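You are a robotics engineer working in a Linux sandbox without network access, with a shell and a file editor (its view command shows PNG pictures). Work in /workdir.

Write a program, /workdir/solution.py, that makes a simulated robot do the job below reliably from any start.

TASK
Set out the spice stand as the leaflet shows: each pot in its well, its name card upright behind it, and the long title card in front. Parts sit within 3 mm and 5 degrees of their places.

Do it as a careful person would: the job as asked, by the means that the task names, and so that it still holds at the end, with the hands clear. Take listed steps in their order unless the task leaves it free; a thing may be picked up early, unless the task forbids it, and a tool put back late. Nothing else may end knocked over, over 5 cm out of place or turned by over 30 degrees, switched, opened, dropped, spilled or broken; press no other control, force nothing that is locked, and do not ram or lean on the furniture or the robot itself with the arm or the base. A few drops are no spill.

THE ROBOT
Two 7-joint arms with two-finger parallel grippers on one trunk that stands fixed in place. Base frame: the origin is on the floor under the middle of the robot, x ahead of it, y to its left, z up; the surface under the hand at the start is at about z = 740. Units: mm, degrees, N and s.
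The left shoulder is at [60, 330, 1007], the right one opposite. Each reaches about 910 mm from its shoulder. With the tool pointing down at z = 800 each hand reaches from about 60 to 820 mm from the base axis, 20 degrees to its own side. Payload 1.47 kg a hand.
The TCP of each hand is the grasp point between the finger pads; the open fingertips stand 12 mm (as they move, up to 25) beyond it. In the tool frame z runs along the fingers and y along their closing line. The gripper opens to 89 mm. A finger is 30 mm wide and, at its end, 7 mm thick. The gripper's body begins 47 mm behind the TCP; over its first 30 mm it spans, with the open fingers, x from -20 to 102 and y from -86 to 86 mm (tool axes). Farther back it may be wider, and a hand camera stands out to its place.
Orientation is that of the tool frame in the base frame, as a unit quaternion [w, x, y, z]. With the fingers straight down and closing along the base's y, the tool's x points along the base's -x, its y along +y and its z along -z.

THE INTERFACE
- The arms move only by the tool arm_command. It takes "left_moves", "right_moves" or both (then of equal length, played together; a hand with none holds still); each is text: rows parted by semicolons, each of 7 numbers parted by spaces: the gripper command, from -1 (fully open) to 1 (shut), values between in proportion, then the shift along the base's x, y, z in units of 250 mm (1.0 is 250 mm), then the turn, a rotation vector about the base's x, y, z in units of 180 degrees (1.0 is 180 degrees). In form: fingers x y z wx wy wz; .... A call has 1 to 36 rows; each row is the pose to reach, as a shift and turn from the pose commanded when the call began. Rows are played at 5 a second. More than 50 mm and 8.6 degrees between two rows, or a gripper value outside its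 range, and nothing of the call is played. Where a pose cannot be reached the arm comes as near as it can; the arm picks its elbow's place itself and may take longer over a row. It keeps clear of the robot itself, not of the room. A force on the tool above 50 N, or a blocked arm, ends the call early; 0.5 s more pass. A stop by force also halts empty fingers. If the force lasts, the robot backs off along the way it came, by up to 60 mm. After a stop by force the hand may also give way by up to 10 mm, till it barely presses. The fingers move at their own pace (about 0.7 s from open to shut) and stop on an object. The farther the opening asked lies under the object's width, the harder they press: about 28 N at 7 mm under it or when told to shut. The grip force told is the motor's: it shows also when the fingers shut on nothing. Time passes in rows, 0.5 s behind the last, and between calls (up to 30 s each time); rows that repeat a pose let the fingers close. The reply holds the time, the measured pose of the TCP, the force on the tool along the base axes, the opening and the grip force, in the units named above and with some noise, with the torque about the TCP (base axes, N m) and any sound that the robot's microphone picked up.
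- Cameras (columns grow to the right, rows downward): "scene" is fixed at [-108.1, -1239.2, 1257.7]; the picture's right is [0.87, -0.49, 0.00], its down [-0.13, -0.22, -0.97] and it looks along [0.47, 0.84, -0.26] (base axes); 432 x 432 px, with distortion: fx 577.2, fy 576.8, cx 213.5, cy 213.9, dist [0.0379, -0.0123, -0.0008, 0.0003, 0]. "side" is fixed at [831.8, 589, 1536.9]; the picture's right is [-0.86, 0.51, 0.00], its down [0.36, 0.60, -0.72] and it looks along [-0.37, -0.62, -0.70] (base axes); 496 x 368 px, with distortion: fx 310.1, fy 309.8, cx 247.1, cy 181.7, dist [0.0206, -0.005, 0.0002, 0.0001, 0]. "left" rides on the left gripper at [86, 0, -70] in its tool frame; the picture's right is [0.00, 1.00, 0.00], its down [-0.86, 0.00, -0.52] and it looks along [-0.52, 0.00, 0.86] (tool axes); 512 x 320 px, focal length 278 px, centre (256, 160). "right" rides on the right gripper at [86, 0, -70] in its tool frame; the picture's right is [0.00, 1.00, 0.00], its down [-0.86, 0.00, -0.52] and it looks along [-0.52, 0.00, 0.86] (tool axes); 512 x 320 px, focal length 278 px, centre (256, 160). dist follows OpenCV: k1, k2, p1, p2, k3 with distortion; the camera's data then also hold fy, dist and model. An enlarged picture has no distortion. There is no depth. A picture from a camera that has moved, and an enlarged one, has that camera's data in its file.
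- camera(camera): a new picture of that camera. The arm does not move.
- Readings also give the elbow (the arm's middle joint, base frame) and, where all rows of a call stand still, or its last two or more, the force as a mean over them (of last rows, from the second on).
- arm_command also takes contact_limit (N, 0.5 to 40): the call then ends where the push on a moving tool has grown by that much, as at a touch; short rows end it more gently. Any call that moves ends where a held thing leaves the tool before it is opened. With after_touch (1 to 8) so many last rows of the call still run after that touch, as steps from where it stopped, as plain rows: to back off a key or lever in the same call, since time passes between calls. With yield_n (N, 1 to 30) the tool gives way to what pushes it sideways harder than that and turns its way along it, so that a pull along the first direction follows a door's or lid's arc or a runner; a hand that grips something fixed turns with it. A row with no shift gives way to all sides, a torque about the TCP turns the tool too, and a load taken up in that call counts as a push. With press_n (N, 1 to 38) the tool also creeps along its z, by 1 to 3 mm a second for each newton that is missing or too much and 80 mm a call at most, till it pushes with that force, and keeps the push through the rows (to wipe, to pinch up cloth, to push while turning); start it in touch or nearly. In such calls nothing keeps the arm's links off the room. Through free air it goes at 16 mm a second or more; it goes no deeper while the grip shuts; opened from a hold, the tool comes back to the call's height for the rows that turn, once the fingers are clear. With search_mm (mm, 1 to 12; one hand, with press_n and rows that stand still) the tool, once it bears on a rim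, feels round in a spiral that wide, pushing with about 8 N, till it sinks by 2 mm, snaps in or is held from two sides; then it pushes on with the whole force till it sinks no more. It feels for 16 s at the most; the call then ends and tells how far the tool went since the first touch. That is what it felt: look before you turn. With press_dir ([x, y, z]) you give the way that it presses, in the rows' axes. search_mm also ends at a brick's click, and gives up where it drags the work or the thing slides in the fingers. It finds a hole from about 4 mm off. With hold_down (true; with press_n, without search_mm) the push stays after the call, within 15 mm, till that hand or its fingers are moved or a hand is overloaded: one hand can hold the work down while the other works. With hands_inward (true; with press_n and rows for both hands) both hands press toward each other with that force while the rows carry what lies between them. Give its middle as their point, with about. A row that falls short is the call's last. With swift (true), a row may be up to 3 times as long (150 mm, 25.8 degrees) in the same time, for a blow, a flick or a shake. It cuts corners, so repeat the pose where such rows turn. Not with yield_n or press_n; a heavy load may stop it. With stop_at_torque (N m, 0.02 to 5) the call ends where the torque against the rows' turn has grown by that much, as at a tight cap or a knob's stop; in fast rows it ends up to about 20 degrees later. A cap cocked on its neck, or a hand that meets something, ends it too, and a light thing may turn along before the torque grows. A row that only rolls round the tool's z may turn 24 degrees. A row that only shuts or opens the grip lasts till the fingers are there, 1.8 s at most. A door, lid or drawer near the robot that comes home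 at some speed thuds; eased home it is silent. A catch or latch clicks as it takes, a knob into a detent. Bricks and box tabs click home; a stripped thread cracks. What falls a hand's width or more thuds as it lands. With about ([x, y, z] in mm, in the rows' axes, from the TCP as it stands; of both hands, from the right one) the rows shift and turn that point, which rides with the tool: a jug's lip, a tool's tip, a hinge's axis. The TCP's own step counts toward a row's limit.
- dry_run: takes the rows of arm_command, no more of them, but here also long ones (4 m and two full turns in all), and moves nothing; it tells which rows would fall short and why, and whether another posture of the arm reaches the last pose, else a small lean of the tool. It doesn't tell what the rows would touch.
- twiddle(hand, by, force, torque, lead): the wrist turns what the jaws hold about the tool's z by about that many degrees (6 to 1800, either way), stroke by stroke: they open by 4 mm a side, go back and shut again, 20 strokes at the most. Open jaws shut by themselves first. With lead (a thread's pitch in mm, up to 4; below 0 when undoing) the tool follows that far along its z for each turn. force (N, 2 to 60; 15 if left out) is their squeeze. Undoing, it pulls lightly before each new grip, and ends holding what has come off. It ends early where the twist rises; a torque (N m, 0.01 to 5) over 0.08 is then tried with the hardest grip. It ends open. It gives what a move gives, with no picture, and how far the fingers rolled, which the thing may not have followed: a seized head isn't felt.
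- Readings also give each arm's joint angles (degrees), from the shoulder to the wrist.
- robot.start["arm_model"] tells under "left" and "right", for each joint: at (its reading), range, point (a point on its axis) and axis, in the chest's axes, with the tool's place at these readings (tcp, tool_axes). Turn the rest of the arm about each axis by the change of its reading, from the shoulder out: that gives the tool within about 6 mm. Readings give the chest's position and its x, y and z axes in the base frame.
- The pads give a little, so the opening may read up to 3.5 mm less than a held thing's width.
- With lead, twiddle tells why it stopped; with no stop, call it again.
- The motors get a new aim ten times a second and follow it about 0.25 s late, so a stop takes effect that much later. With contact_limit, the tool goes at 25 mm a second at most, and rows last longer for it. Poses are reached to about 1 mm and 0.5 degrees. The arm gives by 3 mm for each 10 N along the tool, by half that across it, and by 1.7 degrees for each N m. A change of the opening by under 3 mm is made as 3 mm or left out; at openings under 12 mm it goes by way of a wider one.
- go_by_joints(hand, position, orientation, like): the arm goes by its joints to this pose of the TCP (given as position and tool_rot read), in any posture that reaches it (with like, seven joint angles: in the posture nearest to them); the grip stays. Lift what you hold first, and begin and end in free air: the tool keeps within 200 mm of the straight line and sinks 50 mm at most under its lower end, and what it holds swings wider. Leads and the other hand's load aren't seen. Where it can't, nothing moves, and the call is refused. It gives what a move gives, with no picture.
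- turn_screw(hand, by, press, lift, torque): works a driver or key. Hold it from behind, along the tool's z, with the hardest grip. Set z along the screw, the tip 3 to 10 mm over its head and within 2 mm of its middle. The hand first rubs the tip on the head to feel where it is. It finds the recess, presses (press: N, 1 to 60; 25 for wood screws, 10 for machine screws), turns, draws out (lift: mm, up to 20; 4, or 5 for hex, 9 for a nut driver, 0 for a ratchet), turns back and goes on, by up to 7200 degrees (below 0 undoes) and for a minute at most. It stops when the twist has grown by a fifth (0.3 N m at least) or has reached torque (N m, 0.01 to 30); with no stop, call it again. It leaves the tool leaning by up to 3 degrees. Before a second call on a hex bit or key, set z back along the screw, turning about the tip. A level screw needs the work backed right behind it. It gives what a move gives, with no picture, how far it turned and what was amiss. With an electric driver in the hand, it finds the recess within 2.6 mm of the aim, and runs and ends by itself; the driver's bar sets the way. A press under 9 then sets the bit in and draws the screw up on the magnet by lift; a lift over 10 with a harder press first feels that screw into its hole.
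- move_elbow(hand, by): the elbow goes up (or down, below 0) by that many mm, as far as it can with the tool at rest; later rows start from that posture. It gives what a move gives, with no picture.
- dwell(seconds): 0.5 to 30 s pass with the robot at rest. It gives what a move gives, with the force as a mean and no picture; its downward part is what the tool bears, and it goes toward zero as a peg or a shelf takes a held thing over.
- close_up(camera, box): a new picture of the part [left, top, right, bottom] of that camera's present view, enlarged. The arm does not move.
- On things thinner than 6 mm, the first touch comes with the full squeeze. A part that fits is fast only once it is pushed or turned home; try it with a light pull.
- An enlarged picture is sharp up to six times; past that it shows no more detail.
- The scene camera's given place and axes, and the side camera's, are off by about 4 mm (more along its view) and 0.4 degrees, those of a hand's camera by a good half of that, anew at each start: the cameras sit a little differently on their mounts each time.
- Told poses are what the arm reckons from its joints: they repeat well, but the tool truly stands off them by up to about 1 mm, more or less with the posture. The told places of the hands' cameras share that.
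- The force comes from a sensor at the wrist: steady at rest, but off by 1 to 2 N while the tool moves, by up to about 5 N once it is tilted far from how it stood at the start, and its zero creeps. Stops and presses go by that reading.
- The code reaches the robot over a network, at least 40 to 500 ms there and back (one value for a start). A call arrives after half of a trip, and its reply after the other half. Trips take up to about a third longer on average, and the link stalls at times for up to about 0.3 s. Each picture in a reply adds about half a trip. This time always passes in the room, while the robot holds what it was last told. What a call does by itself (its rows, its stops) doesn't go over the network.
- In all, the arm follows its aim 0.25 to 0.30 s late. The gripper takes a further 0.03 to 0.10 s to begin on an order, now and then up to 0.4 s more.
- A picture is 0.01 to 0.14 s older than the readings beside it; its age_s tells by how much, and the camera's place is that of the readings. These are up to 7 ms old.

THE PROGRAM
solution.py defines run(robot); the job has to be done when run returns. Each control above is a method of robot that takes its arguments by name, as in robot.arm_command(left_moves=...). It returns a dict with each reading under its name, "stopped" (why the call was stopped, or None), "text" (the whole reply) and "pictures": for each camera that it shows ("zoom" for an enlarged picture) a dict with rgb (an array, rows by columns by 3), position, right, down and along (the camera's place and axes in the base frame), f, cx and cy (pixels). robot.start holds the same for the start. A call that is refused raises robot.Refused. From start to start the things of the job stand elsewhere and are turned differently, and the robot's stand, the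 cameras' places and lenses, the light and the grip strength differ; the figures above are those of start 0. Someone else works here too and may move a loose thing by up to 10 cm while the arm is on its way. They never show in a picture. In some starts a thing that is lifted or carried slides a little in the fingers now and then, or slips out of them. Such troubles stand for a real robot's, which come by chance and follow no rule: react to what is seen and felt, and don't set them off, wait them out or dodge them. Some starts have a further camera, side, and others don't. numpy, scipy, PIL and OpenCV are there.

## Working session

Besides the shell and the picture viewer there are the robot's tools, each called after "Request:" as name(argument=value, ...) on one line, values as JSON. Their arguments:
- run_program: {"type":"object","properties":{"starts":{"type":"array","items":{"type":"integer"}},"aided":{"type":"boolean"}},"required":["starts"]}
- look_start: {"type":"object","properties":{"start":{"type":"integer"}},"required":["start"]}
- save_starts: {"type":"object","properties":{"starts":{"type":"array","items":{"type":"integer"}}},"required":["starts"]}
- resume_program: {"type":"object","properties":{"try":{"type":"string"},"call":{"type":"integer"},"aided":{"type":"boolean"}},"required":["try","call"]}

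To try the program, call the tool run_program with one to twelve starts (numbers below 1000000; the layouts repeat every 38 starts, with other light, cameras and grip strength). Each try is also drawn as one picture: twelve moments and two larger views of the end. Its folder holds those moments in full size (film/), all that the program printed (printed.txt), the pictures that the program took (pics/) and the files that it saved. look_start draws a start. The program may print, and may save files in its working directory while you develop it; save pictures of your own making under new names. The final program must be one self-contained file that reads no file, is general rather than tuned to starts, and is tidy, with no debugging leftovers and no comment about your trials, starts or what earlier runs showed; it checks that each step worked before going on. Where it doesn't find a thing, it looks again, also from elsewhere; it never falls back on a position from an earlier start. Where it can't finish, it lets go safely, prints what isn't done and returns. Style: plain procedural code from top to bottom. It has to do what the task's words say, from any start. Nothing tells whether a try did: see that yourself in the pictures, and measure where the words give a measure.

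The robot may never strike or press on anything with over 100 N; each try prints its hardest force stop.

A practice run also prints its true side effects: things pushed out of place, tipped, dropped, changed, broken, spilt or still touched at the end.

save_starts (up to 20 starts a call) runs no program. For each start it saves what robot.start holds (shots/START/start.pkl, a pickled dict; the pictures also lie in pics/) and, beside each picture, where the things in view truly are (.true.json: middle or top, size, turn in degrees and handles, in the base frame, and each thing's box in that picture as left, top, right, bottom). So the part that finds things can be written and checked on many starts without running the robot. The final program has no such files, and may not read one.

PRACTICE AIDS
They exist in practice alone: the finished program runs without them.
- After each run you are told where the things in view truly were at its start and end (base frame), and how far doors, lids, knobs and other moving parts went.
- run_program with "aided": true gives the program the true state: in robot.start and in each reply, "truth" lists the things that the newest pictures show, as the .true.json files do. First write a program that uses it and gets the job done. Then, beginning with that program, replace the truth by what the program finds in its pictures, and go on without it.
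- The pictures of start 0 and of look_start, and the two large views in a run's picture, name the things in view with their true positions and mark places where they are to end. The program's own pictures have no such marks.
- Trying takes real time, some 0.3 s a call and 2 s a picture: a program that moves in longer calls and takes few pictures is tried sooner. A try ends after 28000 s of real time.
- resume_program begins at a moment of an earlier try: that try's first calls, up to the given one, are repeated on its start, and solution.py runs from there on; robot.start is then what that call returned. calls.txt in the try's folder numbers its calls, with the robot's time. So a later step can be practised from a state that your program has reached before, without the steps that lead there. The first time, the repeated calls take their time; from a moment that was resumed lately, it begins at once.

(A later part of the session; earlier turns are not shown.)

View /workdir/v/a.png

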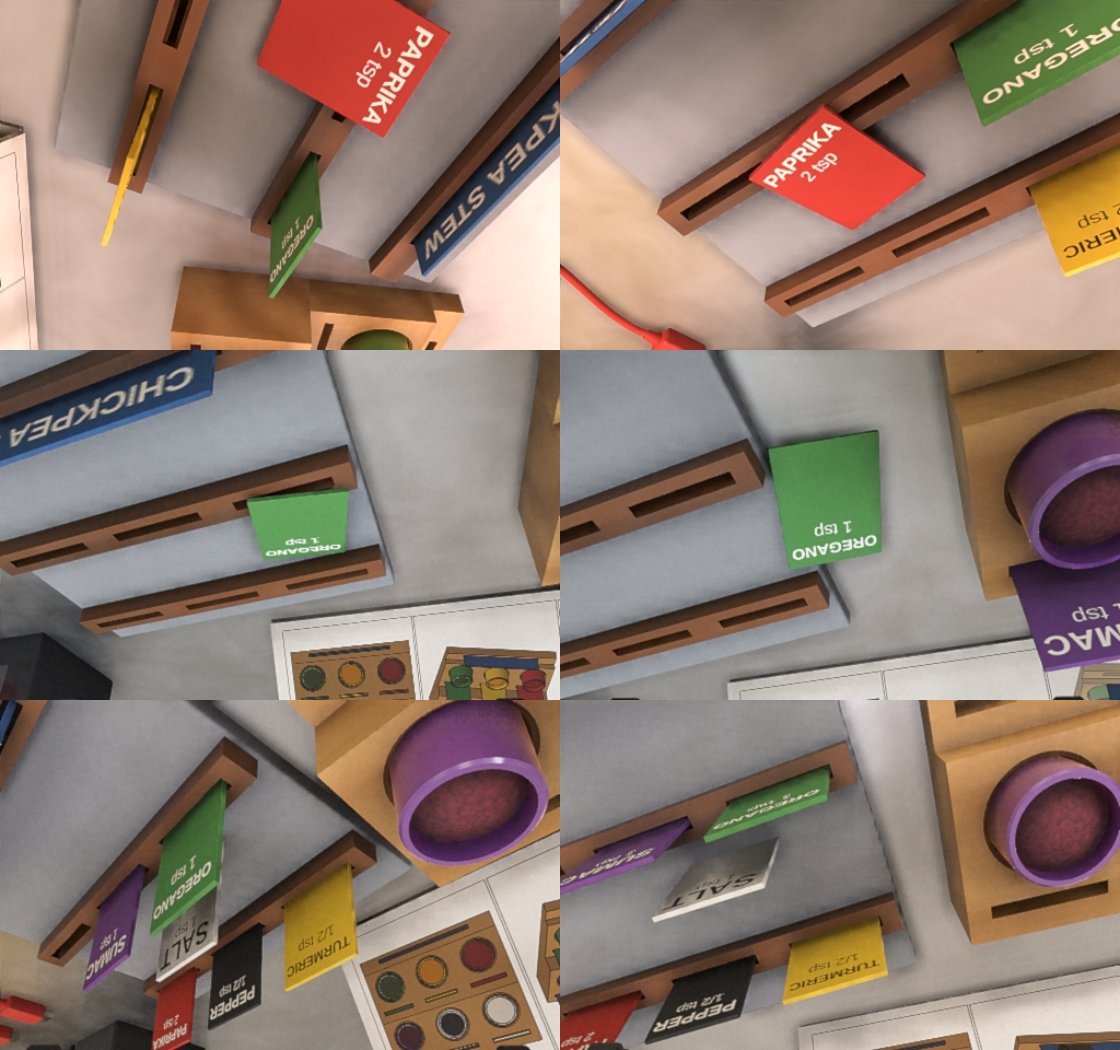

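```bash
cd /workdir && cat runs/066_start430/pics/250_zoom.json; echo; grep -E "PART" runs/067_start43[014]/log.txt | grep -E "salt card|paprika card|oregano card" | cut -c1-80; for s in 430 431 434; do grep -E -A12 "PART (salt card|paprika card|oregano card)" runs/067_start$s/log.txt | grep -E "fit v[0-9]+ rack" | cut -c1-100; done; ls runs/066_start434/pics/*.png | xargs -n1 basename | sed 's/.png//' | tail -22 | tr '\n' ' '; echo; sed -n '236,262p' runs/066_start434/calls.txt | tr '\n' ';' | cut -c1-900
```

```text
{"position": [726.2, -391.3, 979.5], "right": [-0.9661, -0.2581, 0.0023], "down": [-0.177, 0.6688, 0.7221], "along": [-0.1879, 0.6972, -0.6918], "f": 467.4, "cx": 257.7, "cy": 244.2, "age_s": 0.029}
runs/067_start430/log.txt: 175.4 PART salt card
runs/067_start430/log.txt: 358.3 PART paprika card
runs/067_start430/log.txt: 427.8 PART oregano card
runs/067_start431/log.txt: 145.4 PART salt card
runs/067_start431/log.txt: 341.0 PART paprika card
runs/067_start431/log.txt: 410.0 PART oregano card
runs/067_start434/log.txt: 187.5 PART salt card
runs/067_start434/log.txt: 393.6 PART paprika card
runs/067_start434/log.txt: 529.3 PART oregano card
 181.4   fit v21 rack [ 663.5 -303.5  740.    -0.    -0.  -100.7] q 0.88
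 364.4   fit v42 rack [ 662.9 -302.9  740.    -0.    -0.  -100.6] q 0.92
 432.6   fit v52 rack [ 663.  -303.3  740.    -0.    -0.  -100.7] q 0.91
 159.2   fit v18 rack [ 628.3 -232.8  740.     0.     0.   -86.2] q 0.89
 347.4   fit v39 rack [ 627.8 -232.6  740.     0.     0.   -86.3] q 0.89
 414.8   fit v49 rack [ 627.2 -233.1  740.     0.     0.   -86.4] q 0.89
 201.0   fit v25 rack [ 621.  -226.9  740.     0.     0.   -84.8] q 0.90
 401.2   fit v46 rack [ 621.3 -226.7  740.     0.     0.   -84.7] q 0.91
 534.4   fit v59 rack [ 621.3 -227.   740.     0.     0.   -84.8] q 0.90
265_zoom 273_right 276_right 287_left 290_right 293_zoom 296_zoom 301_right 312_left 316_right 318_zoom 320_zoom 331_left 334_right 337_zoom 339_zoom 345_zoom 349_zoom 353_left 356_right 358_zoom 362_zoom 
236 451.6 s camera;237 453.1 s arm_command;238 455.7 s arm_command;239 457.2 s arm_command;240 458.6 s arm_command;241 460.2 s arm_command;242 461.6 s arm_command;243 463.4 s go_by_joints;244 465.6 s go_by_joints;245 469.1 s arm_command;246 469.3 s camera;247 474.8 s go_by_joints;248 477.9 s arm_command;249 478.0 s camera;250 481.4 s arm_command;251 481.6 s close_up;252 491.6 s arm_command;253 495.3 s arm_command;254 495.4 s close_up;255 503.6 s arm_command;256 510.9 s arm_command;257 512.8 s arm_command;258 512.9 s camera;259 514.4 s arm_command;260 517.0 s arm_command;261 519.1 s arm_command;262 520.7 s arm_command;
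```

```bash
cd /workdir; ls; wc -l src/*.py; cat build.sh; md5sum final_2.py
```

```text
__pycache__
build.sh
cardset.pkl
cols.pkl
core.py
dims.py
dv.py
e1.py
e10.py
e11.py
e12.py
e13.py
e14.py
e15.py
e16.py
e17.py
e18.py
e19.py
e2.py
e20.py
e21.py
e22.pkl
e22.py
e23.py
e24.py
e25.py
e26.py
e27.py
e3.py
e4.py
e5.py
e6.py
e7.py
e8.py
e9.py
ed.py
efit.py
exp.py
final_1.py
final_2.py
hook_drop.py
judge.py
judge2.py
kin.py
lg.sh
lib0.py
lib1.py
mk6.sh
mkset.py
mont.py
p1.py
p10.py
p11.py
p12.py
p13.py
p14.py
p15.py
p16.py
p17.py
p2.py
p3.py
p4.py
p5.py
p6.py
p7.py
p8.py
p9.py
pics
prog.py
rect.py
runs
shots
solution.py
src
src_v1
src_v2
src_v3
src_v4
src_v5
src_v6
start0
t1.py
t10.py
t11.py
t12.py
t13.py
t14.py
t15.py
t16.py
t17.py
t2.py
t20.py
t3.py
t4.py
t5.py
t6.py
t7.py
t8.py
t9.py
tools_truth.py
v
x1.py
x10.py
x11.py
x12.py
x13.py
x14.py
x2.py
x3.py
x4.py
x5.py
x6.py
x7.py
x8.py
x9.py
  207 src/a_model.py
  338 src/b_vision.py
  243 src/c_motion.py
  229 src/d_find.py
  788 src/e_work.py
  105 src/z_dev.py
 1910 total
#!/bin/bash
cd /workdir; cat src/[a-e]_*.py > core.py
if [ "$1" = final ]; then cp core.py solution.py; else cat core.py src/z_dev.py > solution.py; fi
python3 -m py_compile solution.py && wc -l solution.py
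1f3d4234cd4aa6bc68066469f35b5bab  final_2.py
```

```bash
cd /workdir; cat src/a_model.py src/b_vision.py
```

```text
"""Set out the spice stand as its leaflet shows.

The left hand sets the pots. The right hand sets the cards while the left
hand's camera watches them. Poses are 4 x 4 matrices in the base frame, in mm.
"""
import itertools

import cv2
import numpy as np
from numpy.linalg import inv, norm
from scipy.optimize import least_squares, linear_sum_assignment
from scipy.spatial.transform import Rotation

# ------------------------------------------------------------------ the job

# The leaflet's rows, from left to right as seen from the stand's front.
BACK_ROW = ("salt", "pepper", "sumac")
FRONT_ROW = ("paprika", "turmeric", "oregano")
COLOURS = {"salt": (180, 175, 170), "pepper": (62, 60, 58), "sumac": (105, 65, 115),
           "paprika": (155, 62, 55), "turmeric": (175, 142, 55), "oregano": (78, 118, 68),
           "title": (55, 90, 135), "wood": (170, 125, 80)}
POTS = [spice + " pot" for spice in BACK_ROW + FRONT_ROW]
CARDS = [spice + " card" for spice in BACK_ROW + FRONT_ROW] + ["title card"]
STEPS = POTS[:3] + CARDS[:3] + POTS[3:] + CARDS[3:]

# A thing's frame: origin under its middle, x to the right, y to the back, z up.
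TABLE = 740.0
BOARD = 12.0
TIERS = ((-96, -74, 19), (-74, 11, 30), (11, 96, 56))  # front, back, height
WELLS = [(x, y, z) for y, z in ((42, 56), (-43, 30)) for x in (-74, 0, 74)]
SLOTS = [(x, y + 39, z) for x, y, z in WELLS] + [(0, -87, 19)]
RACK_SLOTS = [(x, y, 24) for y in (80, 0) for x in (-72, 0, 72)] + [(0, -80, 24)]
DEPTH = 13.0  # of wells and slots
POT_RADIUS, POT_HEIGHT = 22.5, 38.0
CARD_SIZE = {name: (150, 38) if name == "title card" else (50, 66) for name in CARDS}
CARD_THICKNESS = 2.3

SHOULDER = {"left": np.array([60.0, 330.0, 1007.0]), "right": np.array([60.0, -330.0, 1007.0])}
FULLY_OPEN = 88.8

ROBOT = {}    # the robot and its last readings
AIM = {}      # the pose that each hand was last sent to
OPENING = {}  # the opening that each hand was last asked for
MOUNT = {}    # how each hand's camera truly sits, from where it is said to
POSE = {}     # where each thing was last seen
CARRIER = {}  # what a thing rides on: the stand, the rack or a hand
LOST = {}     # where each missing part was last


class Trouble(Exception):
    """A step did not go as it should."""


# ----------------------------------------------------------------- geometry

def at(x=0.0, y=0.0, z=0.0, rx=0.0, ry=0.0, rz=0.0):
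    """A pose from a shift and a rotation vector in degrees."""
    pose = np.eye(4)
    pose[:3, :3] = cv2.Rodrigues(np.radians([float(rx), ry, rz]))[0]
    pose[:3, 3] = x, y, z
    return pose


def parts(pose):
    """The six numbers from which at() makes this pose."""
    return np.r_[pose[:3, 3], Rotation.from_matrix(pose[:3, :3]).as_rotvec(degrees=True)]


def heading(vector):
    return np.degrees(np.arctan2(vector[1], vector[0]))


def placed(pose, points):
    return np.asarray(points, float) @ pose[:3, :3].T + pose[:3, 3]


def placed_edges(pose, edges):
    return np.c_[placed(pose, edges[:, :3]), edges[:, 3:] @ pose[:3, :3].T]


def line(a, b, spacing=3.0):
    """Edge samples (point, tangent) between two corners."""
    a, b = np.array(a, float), np.array(b, float)
    length = norm(b - a)
    steps = np.linspace(1.2, length - 1.2, max(3, int(length / spacing)))
    return np.c_[a + np.outer(steps / length, b - a), np.tile((b - a) / length, (len(steps), 1))]


def rectangle(x, y, z, half_x, half_y, spacing=3.0):
    corners = [(x + i * half_x, y + j * half_y, z) for i, j in ((-1, -1), (1, -1), (1, 1), (-1, 1))]
    return np.vstack([line(corners[k - 1], corners[k], spacing) for k in range(4)])


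def circle(x, y, z, radius, count=40):
    c, s = np.cos(np.arange(count) * 2 * np.pi / count), np.sin(np.arange(count) * 2 * np.pi / count)
    return np.c_[x + radius * c, y + radius * s, z + 0 * c, -s, c, 0 * c]


def block(xs, ys, zs, turn=0.0):
    """A box, as its pose and half sizes, from its limits."""
    limits = np.array([xs, ys, zs], float)
    return at(rz=turn) @ at(*limits.mean(1)), np.abs(np.diff(limits)[:, 0]) / 2


def build_shapes():
    """The edges that each thing shows, and the boxes that it fills."""
    edges, boxes = {}, {}
    stand = [line((-111, 96, 56), (111, 96, 56), 4)]
    for front, back, z in TIERS:
        stand += [line((-111, front, z), (111, front, z), 4)]
        stand += [line((x, front, z), (x, back, z)) for x in (-111, 111)]
    for x, y, z in WELLS:
        stand += [circle(x, y, z, 25.5), circle(x, y, z - 2, 23.5)]
    stand += [rectangle(*slot, CARD_SIZE[name][0] / 2 + 1.3, 3.2) for slot, name in zip(SLOTS, CARDS)]
    edges["stand"] = np.vstack(stand)
    boxes["stand"] = [block((-111, 111), (front, back), (0, z)) for front, back, z in TIERS]

    rack = [rectangle(0, y, 24, 108, 9) for y in (-80, 0, 80)] + [rectangle(0, 0, BOARD, 110, 120, 6)]
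    rack += [rectangle(*slot, CARD_SIZE[name][0] / 2 + 1.3, 3) for slot, name in zip(RACK_SLOTS, CARDS)]
    edges["rack"] = np.vstack(rack)
    boxes["rack"] = [block((-110, 110), (-120, 120), (0, BOARD))]
    boxes["rack"] += [block((-108, 108), (y - 9, y + 9), (BOARD, 24)) for y in (-80, 0, 80)]

    edges["pot board"] = rectangle(0, 0, BOARD, 85, 120)
    boxes["pot board"] = [block((-85, 85), (-120, 120), (0, BOARD))]

    for name in POTS:
        edges[name] = np.vstack([circle(0, 0, POT_HEIGHT - 1, POT_RADIUS), circle(0, 0, POT_HEIGHT, 19.5),
                                 circle(0, 0, 1.7, POT_RADIUS)])
        boxes[name] = [block((-21.5, 21.5), (-5.8, 5.8), (0, POT_HEIGHT), turn) for turn in range(0, 180, 30)]
    for name, (length, height) in CARD_SIZE.items():
        faces = [rectangle(0, height / 2, z * CARD_THICKNESS / 2, length / 2, height / 2, 2) for z in (-1, 1)]
        edges[name] = placed_edges(at(rx=90), np.vstack(faces))
        boxes[name] = [block((-length / 2, length / 2), (-CARD_THICKNESS / 2, CARD_THICKNESS / 2), (0, height))]
    return edges, boxes


EDGES, BOXES = build_shapes()
SEAT = {name: at(x, y, z - DEPTH) for name, (x, y, z) in zip(POTS + CARDS, WELLS + SLOTS)}
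RACK_SEAT = {name: at(x, y, BOARD) for name, (x, y, _) in zip(CARDS, RACK_SLOTS)}
DOWN = at(ry=180)
MIDDLE = {name: at(z=(POT_HEIGHT if name in POTS else CARD_SIZE[name][1]) / 2) for name in STEPS}
TABLE_TOP = block((0, 1200), (-900, 900), (0, TABLE))


def centre_of(name, pose):
    return (pose @ MIDDLE[name])[:3, 3]


def fingertip(opening):
    """How far the fingertips stand beyond the TCP at this opening."""
    return np.interp(opening, (30, 45, 62, 75, FULLY_OPEN), (24.4, 23.3, 21, 17.5, 12))


def hand_boxes(opening):
    """The fingers, the gripper's body, the wrist and the camera, in the tool frame."""
    tip, gap = fingertip(opening), opening / 2
    boxes = []
    for side in (-1, 1):
        boxes += [block((-15, 15), (side * gap, side * (gap + 7)), (tip - 42, tip)),
                  block((-15, 15), (side * gap, side * (gap + 13)), (tip - 42, tip - 9)),
                  block((-15, 15), (side * gap, side * (gap + 20)), (-47, tip - 42)),
                  block((-12, 12), (side * gap, side * (55 + 0.7 * gap)), (-77, tip - 58))]
    return boxes + [block((-20, 20), (-55, 55), (-77, -47)), block((-42, 42), (-55, 55), (-290, -77)),
                    block((42, 102), (-24, 24), (-110, -47))]


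def things(*leave_out):
    """The boxes of all known things, in the base frame."""
    return [(POSE[name] @ pose, half) for name in BOXES if name in POSE and name not in leave_out
            for pose, half in BOXES[name]]


def in_boxes(points, boxes):
    """The points in each box's own frame, and the boxes' half sizes."""
    poses, halves = (np.array(column) for column in zip(*boxes))
    return (np.atleast_2d(points) - poses[:, None, :3, 3]) @ poses[:, :3, :3], halves[:, None]


def hidden(points, eye, boxes, margin):
    """Which points have a box between them and the eye."""
    start, half = in_boxes(points, boxes)
    ray = in_boxes(eye, boxes)[0] - start + 1e-9
    a, b = (-half - margin - start) / ray, (half + margin - start) / ray
    enter, leave = np.minimum(a, b).max(2).clip(0), np.maximum(a, b).min(2)
    return ((enter < leave) & (leave < 1)).any(0)


def skin(boxes, spacing=9.0):
    """Points along the edges of the boxes."""
    points = []
    for pose, half in boxes:
        axes = [np.linspace(-h, h, min(12, 2 + int(2 * h / spacing))) for h in half]
        grid = np.array(list(itertools.product(*axes)))
        points.append(placed(pose, grid[(np.abs(grid) > half - 1e-6).sum(1) >= 2]))
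    return np.vstack(points)


def gaps(points, boxes):
    """The distance from each point to the nearest box; negative inside one."""
    local, half = in_boxes(points, boxes)
    outside = np.abs(local) - half
    return (norm(outside.clip(0), axis=2) + outside.max(2).clip(None, 0)).min(0)


def clearance(points, boxes):
    return gaps(points, boxes).min()


# ------------------------------------------------------------------- vision

FLAT = (9, 9, 0, 0, 0, 5)  # spreads for a thing that stands on the table
UPRIGHT = (9, 9, 0, 0, 0, 0)  # the same for a round one
TUMBLED = (12, 12, 12, 15, 15, 0)  # for a round one that may lie in any way
STREWN = (12, 12, 12, 15, 15, 15)  # the same for a card
OVERTURNED = at(z=POT_HEIGHT, rx=180)
SURE = 0.62  # the least agreement at which a thing counts as seen
ALIKE = 0.12  # the most that a colour may be in doubt


def make_view(picture, hand, hands):
    """A picture with its camera's pose; hands are the boxes that may block it."""
    u, _, v = np.linalg.svd(np.array([picture["right"], picture["down"], picture["along"]]).T)
    pose = at(*picture["position"])
    pose[:3, :3] = u @ v
    image = cv2.GaussianBlur(np.log(np.asarray(picture["rgb"], np.float32) + 25), (0, 0), 0.8)
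    return {"hand": hand, "pose": pose, "image": image, "hands": hands, "f": picture["f"],
            "centre": np.array([picture["cx"], picture["cy"]]), "size": np.array(image.shape[1::-1])}


def camera_pose(view):
    return view["pose"] @ MOUNT[view["hand"]]


def pixels(view, camera, points):
    local = (points - camera[:3, 3]) @ camera[:3, :3]
    return local[..., :2] / local[..., 2:].clip(1) * view["f"] + view["centre"]


def sample(view, spots):
    spots = (spots - 0.5).clip(-9, 9999).astype(np.float32)
    return cv2.remap(view["image"], spots[..., 0], spots[..., 1], cv2.INTER_LINEAR,
                     borderMode=cv2.BORDER_REPLICATE)


def in_sight(view, name, pose, points):
    """Which of a thing's points (in its own frame) the view shows."""
    camera = camera_pose(view)
    points, eye = placed(pose, points), camera[:3, 3]
    spots = pixels(view, camera, points)
    seen = (spots > 4).all(1) & (spots < view["size"] - 4).all(1)
    toward = (eye - points) / norm(eye - points, axis=1)[:, None]
    own = [(pose @ box, half) for box, half in BOXES[name]]
    seen &= ~hidden(points + toward * (4.5 if name == "stand" else 0.3), eye, own, -0.05)
    return seen & ~hidden(points + toward * 3, eye, things(name) + view["hands"], 0.8)


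def outline(view, name, pose):
    """The thing's edges that the view shows; for a pot, with the two flanks of its wall."""
    edges = EDGES[name]
    if name in POTS:
        eye = placed(inv(pose), camera_pose(view)[:3, 3])
        span = np.degrees(np.arccos(POT_RADIUS / max(POT_RADIUS, norm(eye[:2]))))
        flank = line((POT_RADIUS, 0, 2), (POT_RADIUS, 0, POT_HEIGHT - 1), 4 / max(0.01, norm(eye[:2]) / norm(eye)))
        edges = np.vstack([edges] + [placed_edges(at(rz=heading(eye) + turn), flank) for turn in (-span, span)])
    return edges[in_sight(view, name, pose, edges[:, :3])]


def projected(view, camera, pose, edges):
    """Where edge samples fall in the picture, and their normals there."""
    edges = placed_edges(pose, edges)
    spots = pixels(view, camera, edges[:, :3])
    along = pixels(view, camera, edges[:, :3] + 0.1 * edges[:, 3:]) - spots
    return spots, along[:, ::-1] * (1, -1) / (norm(along, axis=1)[:, None] + 1e-9)


def nearest_edges(view, spots, normals, radius):
    """The offset along each normal to a near, clear edge, and that edge's strength."""
    steps = np.arange(-radius - 1.5, radius + 1.51, 0.5)
    across = spots[:, None] + steps[:, None] * normals[:, None]
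    along = normals[:, None, ::-1] * (1, -1)
    profile = sum(sample(view, across + k * along) for k in (-1.5, 0, 1.5)) / 3
    slope = norm(profile[:, 2:] - profile[:, :-2], axis=2)
    before, here, after, steps = slope[:, :-2], slope[:, 1:-1], slope[:, 2:], steps[2:-2]
    merit = (here >= before) * (here > after) * here.clip(0, 0.15) * np.exp(-(steps / radius) ** 2)
    best = np.arange(len(spots)), merit.argmax(1)
    curve = np.minimum(before - 2 * here + after, -1e-9)[best]
    offset = steps[best[1]] + (0.25 * (before - after)[best] / curve).clip(-0.5, 0.5)
    return offset, here[best] * (merit[best] > 0)


def agreement(view, camera, pose, edges):
    """How well the picture bears out these edges: near 0 by chance, at most 1."""
    spots, normals = projected(view, camera, pose, edges)
    steps = 0.7 * np.stack([normals, normals[:, ::-1] * (1, -1)], 1)
    change = ((sample(view, spots[:, None] + steps) - sample(view, spots[:, None] - steps)) ** 2).sum(2)
    return float(np.mean((change[:, 0] - change[:, 1]) / (change.sum(1) + 0.04 ** 2)))


def fit(view, name, guess, spreads, play=2.5):
    """The thing's pose fitted to the picture's edges, and its agreement.

    spreads tell how far the guess may be off along and about its own axes.
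    """
    camera, free = camera_pose(view), np.flatnonzero(spreads)
    prior, values = np.array(spreads, float)[free] ** -2, np.zeros(6)
    for stage, share in enumerate((1, 0.8, 0.6, 0.4, 0.25, 0, 0)):
        pose = guess @ at(*values)
        if stage in (0, 3):
            edges = outline(view, name, pose)
        if len(edges) < 20:
            return guess, 0.0
        radius = max(2.0, share * play * view["f"] / norm(pose[:3, 3] - camera[:3, 3]))
        spots, normals = projected(view, camera, pose, edges)
        offsets, strengths = nearest_edges(view, spots, normals, radius)
        weights = (strengths / 0.1).clip(0, 1) * (strengths > 0.015)
        nudged = [pixels(view, camera, placed(guess @ at(*(values + 1e-3 * unit)), edges[:, :3]))
                  for unit in np.eye(6)[free]]
        slopes, step = ((np.array(nudged) - spots) * normals).sum(2) / 1e-3, np.zeros(len(free))
        for _ in range(6):
            weighted = slopes * weights / (1 + ((step @ slopes - offsets) / (radius / 4)) ** 2)
            step = np.linalg.solve(weighted @ slopes.T + np.diag(prior), weighted @ offsets - prior * values[free])
        values[free] += step
    return guess @ at(*values), agreement(view, camera, guess @ at(*values), edges)


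def sweep(view, pose, edges, reach, turns, count=1, cell=1.5):
    """The best matches of the edges when slid in the pose's x-y plane and turned about its z."""
    size = cv2.getOptimalDFTSize(int(2 * (reach + norm(edges[:, :2], axis=1).max()) / cell) + 8)
    x, y = np.meshgrid(*[(np.arange(size) - size // 2) * cell] * 2)
    levels, fields = np.round(edges[:, 2], 1), {}
    for z in np.unique(levels):
        spots = pixels(view, camera_pose(view), placed(pose, np.stack([x, y, z + 0 * x], -1)))
        plan = cv2.GaussianBlur(sample(view, spots), (0, 0), 0.7)
        down, across = np.gradient(plan, axis=(0, 1))
        field = ((across + 1j * down) ** 2).sum(2)
        inside = (spots > 3).all(2) & (spots < view["size"] - 3).all(2)
        fields[z] = np.fft.fft2((inside * field / (np.abs(field) + 0.025 ** 2)).astype(np.complex64))
    best, best_turn = np.full(x.shape, -np.inf), np.zeros(x.shape)
    for turn in turns:
        turned, total = placed_edges(at(rz=turn), edges), 0
        cells = np.round(turned[:, :2] / cell).astype(int)
        for z, field in fields.items():
            stamp, on = np.zeros(x.shape, np.complex64), levels == z
            np.add.at(stamp, (cells[on, 1], cells[on, 0]), -(turned[on, 3] + 1j * turned[on, 4]) ** 2)
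            total = total + field * np.fft.fft2(stamp).conj()
        score = np.fft.ifft2(total).real
        best_turn[score > best] = turn
        best = np.maximum(best, score)
    best[np.hypot(x, y) > reach] = -np.inf
    found = []
    for _ in range(count):
        peak = np.unravel_index(best.argmax(), best.shape)
        found.append(pose @ at(x[peak], y[peak], rz=best_turn[peak]))
        best[np.hypot(x - x[peak], y - y[peak]) < min(12, reach / 4)] = -np.inf
    return found


def best_fit(view, name, guesses, spreads, play=2.5):
    return max((fit(view, name, guess, spreads, play) for guess in guesses), key=lambda result: result[1])


def fit_in_slot(view, name, slot):
    """A card that stands in this slot, upright or leaning, and its agreement."""
    return best_fit(view, name, [slot @ at(rx=lean) for lean in (0, -6, 6)], (1.2, 0.5, 0.7, 1.5, 0.7, 0.2))


def fit_askew(view, name, guess):
    """A card that may have slid and turned in its own plane from this pose, and its agreement."""
    face = MIDDLE[name] @ at(rx=90)
    slid = sweep(view, guess @ face, placed_edges(inv(face), EDGES[name]), 25, np.arange(-30, 31, 1.5), 2, 1)
    fits = [fit(view, name, pose @ inv(face), (5, 0.05, 5, 0.02, 5, 0.02)) for pose in [guess @ face] + slid]
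    return max(fits, key=lambda result: result[1] - norm((result[0] - guess)[:3, 3]) / 150)


def fit_in_well(view, name, well):
    """A pot that stands in this well, upright or jammed askew, and its agreement."""
    askew = [well @ at(z=4, rz=turn) @ MIDDLE[name] @ at(ry=18) @ inv(MIDDLE[name]) for turn in range(0, 360, 45)]
    fits = [fit(view, name, well, (2, 2, 1, 1, 1, 0), 3), best_fit(view, name, askew, (3, 3, 2, 4, 4, 0), 3)]
    return max(fits, key=lambda result: result[1])


def stood_up(pose):
    """The pose that a part has once it leans neither forward nor back."""
    level = np.cross((0, 1, 0), pose[2, :3])
    return pose @ at(0, 0, 0, *-np.degrees(np.arcsin(pose[2, 1])) * level / norm(level))


def leans(pose):
    return abs(pose[2, 1]) > np.sin(np.radians(2.2))


def colour_misfits(seen):
    """How far these shades are from each of the known colours."""
    differences = seen[..., None, :] - np.log(np.add(list(COLOURS.values()), 25))
    return norm(differences - 0.8 * differences.mean(-1, keepdims=True), axis=-1)


def colour_excess(name, seen):
    """How much worse these shades suit a part's colour than the one that suits them best."""
    misfits = colour_misfits(seen)
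    return misfits[..., list(COLOURS).index(name.split()[0])] - misfits.min(-1)


def shades(view, pose, points):
    return sample(view, pixels(view, camera_pose(view), placed(pose, points))[None])[0]


def plain_border(name, margin):
    """Points on a card's faces, this far inside its edges."""
    length, height = CARD_SIZE[name]
    return EDGES[name][:, :3] * (1 - 2 * margin / length, 1, 1 - 2 * margin / height) + (0, 0, margin)


def colour_doubt(view, name, pose):
    """How far the picture's colour at this pose is from the part's; 1 where it is unseen."""
    if name in POTS:
        points = np.vstack([circle(0, 0, POT_HEIGHT, 20.7), circle(0, 0, 28, POT_RADIUS)])[:, :3]
    else:
        points = np.vstack([plain_border(name, margin) for margin in (3.5, 8)])
    points = points[in_sight(view, name, pose, points)]
    return colour_excess(name, np.median(shades(view, pose, points), axis=0)) if len(points) >= 10 else 1


def blobs(view, name, around, reach, count):
    """Points, level with a given one, before what has a pot's size and this one's colour."""
    camera = camera_pose(view)
    x, y = (grid.ravel() for grid in np.meshgrid(*[np.arange(-reach, reach + 1, 4)] * 2))
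    centres = around + np.c_[x, y, 0 * x]
    across = np.cross(centres - camera[:3, 3], camera[:3, 0])
    axes = np.stack([across, np.cross(centres - camera[:3, 3], across)], 1)
    spokes = circle(0, 0, 0, 1, 16)[:, :2] @ (axes / norm(axes, axis=2, keepdims=True))
    spots = [pixels(view, camera, centres[:, None] + radius * spokes) for radius in (7, 13, *range(16, 35, 3))]
    rings = np.array([sample(view, ring) for ring in spots])
    bounded = (norm(np.diff(rings[2:], axis=0), axis=3).max(0) / 0.2).clip(0, 1).mean(1)
    misfit = colour_misfits(rings[:2])[..., list(COLOURS).index(name.split()[0])].clip(0.1, 0.5).mean((0, 2))
    score = np.where(((spots[1] > 0) & (spots[1] < view["size"])).all((1, 2)), bounded - 3 * misfit, -9)
    for _ in range(count):
        best = centres[score.argmax()]
        score[norm(centres - best, axis=1) < 30] = -9
        yield best


def pot_way_up(view, name, pose):
    """A pot's pose with its plain, shut end as the bottom, and its agreement."""
    eye = camera_pose(view)[:3, 3]
    if placed(inv(pose), eye)[2] < POT_HEIGHT / 2:
        pose = pose @ OVERTURNED
    end = np.vstack([circle(0, 0, POT_HEIGHT, radius) for radius in (4, 10, 14, 17)])[:, :3]
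    seen, ray = shades(view, pose, end).mean(1), placed(pose, (0, 0, POT_HEIGHT)) - eye
    if np.median(np.abs(seen - end @ np.linalg.lstsq(end, seen, rcond=None)[0])) < 0.03:
        pose = pose @ OVERTURNED
    return best_fit(view, name, [at(*share * ray) @ pose for share in (0, -0.06, -0.12, 0.06, 0.12)], TUMBLED)


def fit_tumbled(view, name, centre):
    """A pot in any attitude about this point, and its agreement."""
    eye, guesses = camera_pose(view)[:3, 3], []
    x, y, z = eye - centre
    facing = at(*eye, rz=heading((x, y))) @ at(ry=heading((z, np.hypot(x, y))))
    for distance, tilt in itertools.product(norm(eye - centre) + np.arange(-44, 45, 22), range(6, 180, 12)):
        plane, attitude = facing @ at(z=-distance), at(ry=tilt) @ inv(MIDDLE[name])
        edges = placed_edges(attitude, outline(view, name, plane @ attitude))
        edges[:, :2] *= distance / (distance - edges[:, 2:3])
        edges[:, 2::3] = 0
        if len(edges):
            guesses += [pose @ attitude for pose in sweep(view, plane, edges, 26, range(0, 360, 10), 1, 2)]
    return pot_way_up(view, name, best_fit(view, name, guesses or [at(*centre)], TUMBLED)[0])


def patches(view, name):
    """The four corners of each smooth patch of the picture that has this card's colour."""
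    found, letters = [], cv2.getStructuringElement(cv2.MORPH_ELLIPSE, (int(view["f"] / 40) * 2 + 1,) * 2)
    for blur, limit in itertools.product((0.01, 1.5), (0.007, 0.012, 0.02, 0.035, 0.06, 0.12, 9)):
        image = cv2.GaussianBlur(view["image"], (0, 0), blur)
        mask = (colour_excess(name, image) < ALIKE) & (norm(np.gradient(image, axis=(0, 1)), axis=(0, 3)) < limit)
        mask = cv2.morphologyEx(mask.astype(np.uint8), cv2.MORPH_OPEN, np.ones((2, 2)))
        masks = mask, cv2.morphologyEx(mask, cv2.MORPH_CLOSE, letters)
        for contour in sum((cv2.findContours(mask, cv2.RETR_LIST, cv2.CHAIN_APPROX_SIMPLE)[0] for mask in masks), ()):
            hull = cv2.convexHull(contour).astype(np.float32)
            if len(hull) < 4 or cv2.contourArea(hull) < (view["f"] / 20) ** 2:
                continue
            corners = cv2.approxPolyN(hull, 4).reshape(4, 2).astype(float) + 0.5
            outward = (corners - corners.mean(0)) * -np.sign(cv2.contourArea(contour, True))  # holes shrink
            corners += 2.5 * outward / (norm(outward, axis=1)[:, None] + 1e-9)
            if all(norm(corners[:, None] - known, axis=2).min(1).max() > 2.5 for known in found):
                found.append(corners)
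    return found


def patch_poses(view, name):
    """The poses above the table in which the card would cover one of these patches."""
    face = np.array([(-0.5, 0), (0.5, 0), (0.5, 1), (-0.5, 1)]) * CARD_SIZE[name] @ np.eye(2, 3)
    for corners, first in itertools.product(patches(view, name), (0, 1)):
        rays = (np.roll(corners, first, 0) - view["centre"]) / view["f"]
        solutions = cv2.solvePnPGeneric(face, rays, np.eye(3), None, flags=cv2.SOLVEPNP_IPPE)[1:]
        for turn, shift, error in zip(*solutions) if solutions[0] else []:
            if error[0] * norm(shift) < 6 and norm(shift) < 650:
                pose = camera_pose(view) @ at(*shift[:, 0], *np.degrees(turn[:, 0])) @ at(rx=-90)
                if -70 < centre_of(name, pose)[2] - TABLE < 150:
                    yield pose


def lettering(view, name, pose):
    """How much the picture's brightness varies along the lines where a card has its name."""
    length, height = CARD_SIZE[name]
    text = list(itertools.product(np.linspace(-0.3, 0.3, 30) * length, [0], np.linspace(0.62, 0.88, 10) * height))
    return np.median(np.abs(np.diff(shades(view, pose, text).mean(1).reshape(30, 10), axis=0)), axis=0).max()


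def credit(view, name, pose, quality):
    """A card's agreement, less where it is hidden, off colour, blank or seen edge on, or rests on nothing."""
    ray = placed(inv(pose @ MIDDLE[name]), camera_pose(view)[:3, 3])
    border, in_slot = plain_border(name, 2), DEPTH if pose[2, 2] > 0.5 else -1
    border = border[(border[:, 1] * np.copysign(1, ray[1]) > 0) & (border[:, 2] > in_slot * (pose[2, 2] > 0.98))]
    shown = np.mean(in_sight(view, name, pose, border) & (colour_excess(name, shades(view, pose, border)) < ALIKE))
    above_slots = EDGES[name][EDGES[name][:, 2] > in_slot][::5, :3]
    sunk = -clearance(placed(pose, above_slots), things(name) + [TABLE_TOP])
    afloat = clearance(placed(pose, EDGES[name][::5, :3]), things(name) + [TABLE_TOP])
    quality *= (0.6 + 0.4 * shown) * min(1, shown / 0.6) * min(1, abs(ray[1]) / norm(ray) / 0.4)
    quality *= 0.5 + 0.5 * min(1, lettering(view, name, pose) * norm(ray) / view["f"] / 0.03)
    return quality - max(0, max(sunk, afloat) - 1 - 4 * norm(ray) / view["f"]) / 60


def flat_poses(view, name, around, reach):
    """The poses near this point in which the card would lie flat on the table, along edges of the picture."""
    face = MIDDLE[name] @ at(rx=90)
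    table = at(around[0], around[1], TABLE + CARD_THICKNESS / 2)
    edges = rectangle(0, 0, 1, *np.divide(CARD_SIZE[name], 2))
    return [pose @ inv(face) for pose in sweep(view, table, edges, reach, range(0, 180, 3), 4, 2)]


def card_way_up(view, name, pose):
    """A card's pose with its printed end as the top."""
    return max(pose, pose @ at(z=CARD_SIZE[name][1], ry=180), key=lambda way: lettering(view, name, way))


def fit_strewn(view, name, last, reach):
    """A card in any attitude anywhere in the view, above all within reach of its last pose, and its credit."""
    options = []
    for guess in [last, *flat_poses(view, name, last[:3, 3], reach), *patch_poses(view, name)]:
        pose = card_way_up(view, name, fit(view, name, guess, STREWN, 4)[0])
        pose, quality = fit(view, name, pose, STREWN)
        options.append((pose, credit(view, name, pose, quality)))
    return max(options, key=lambda option: option[1])
```

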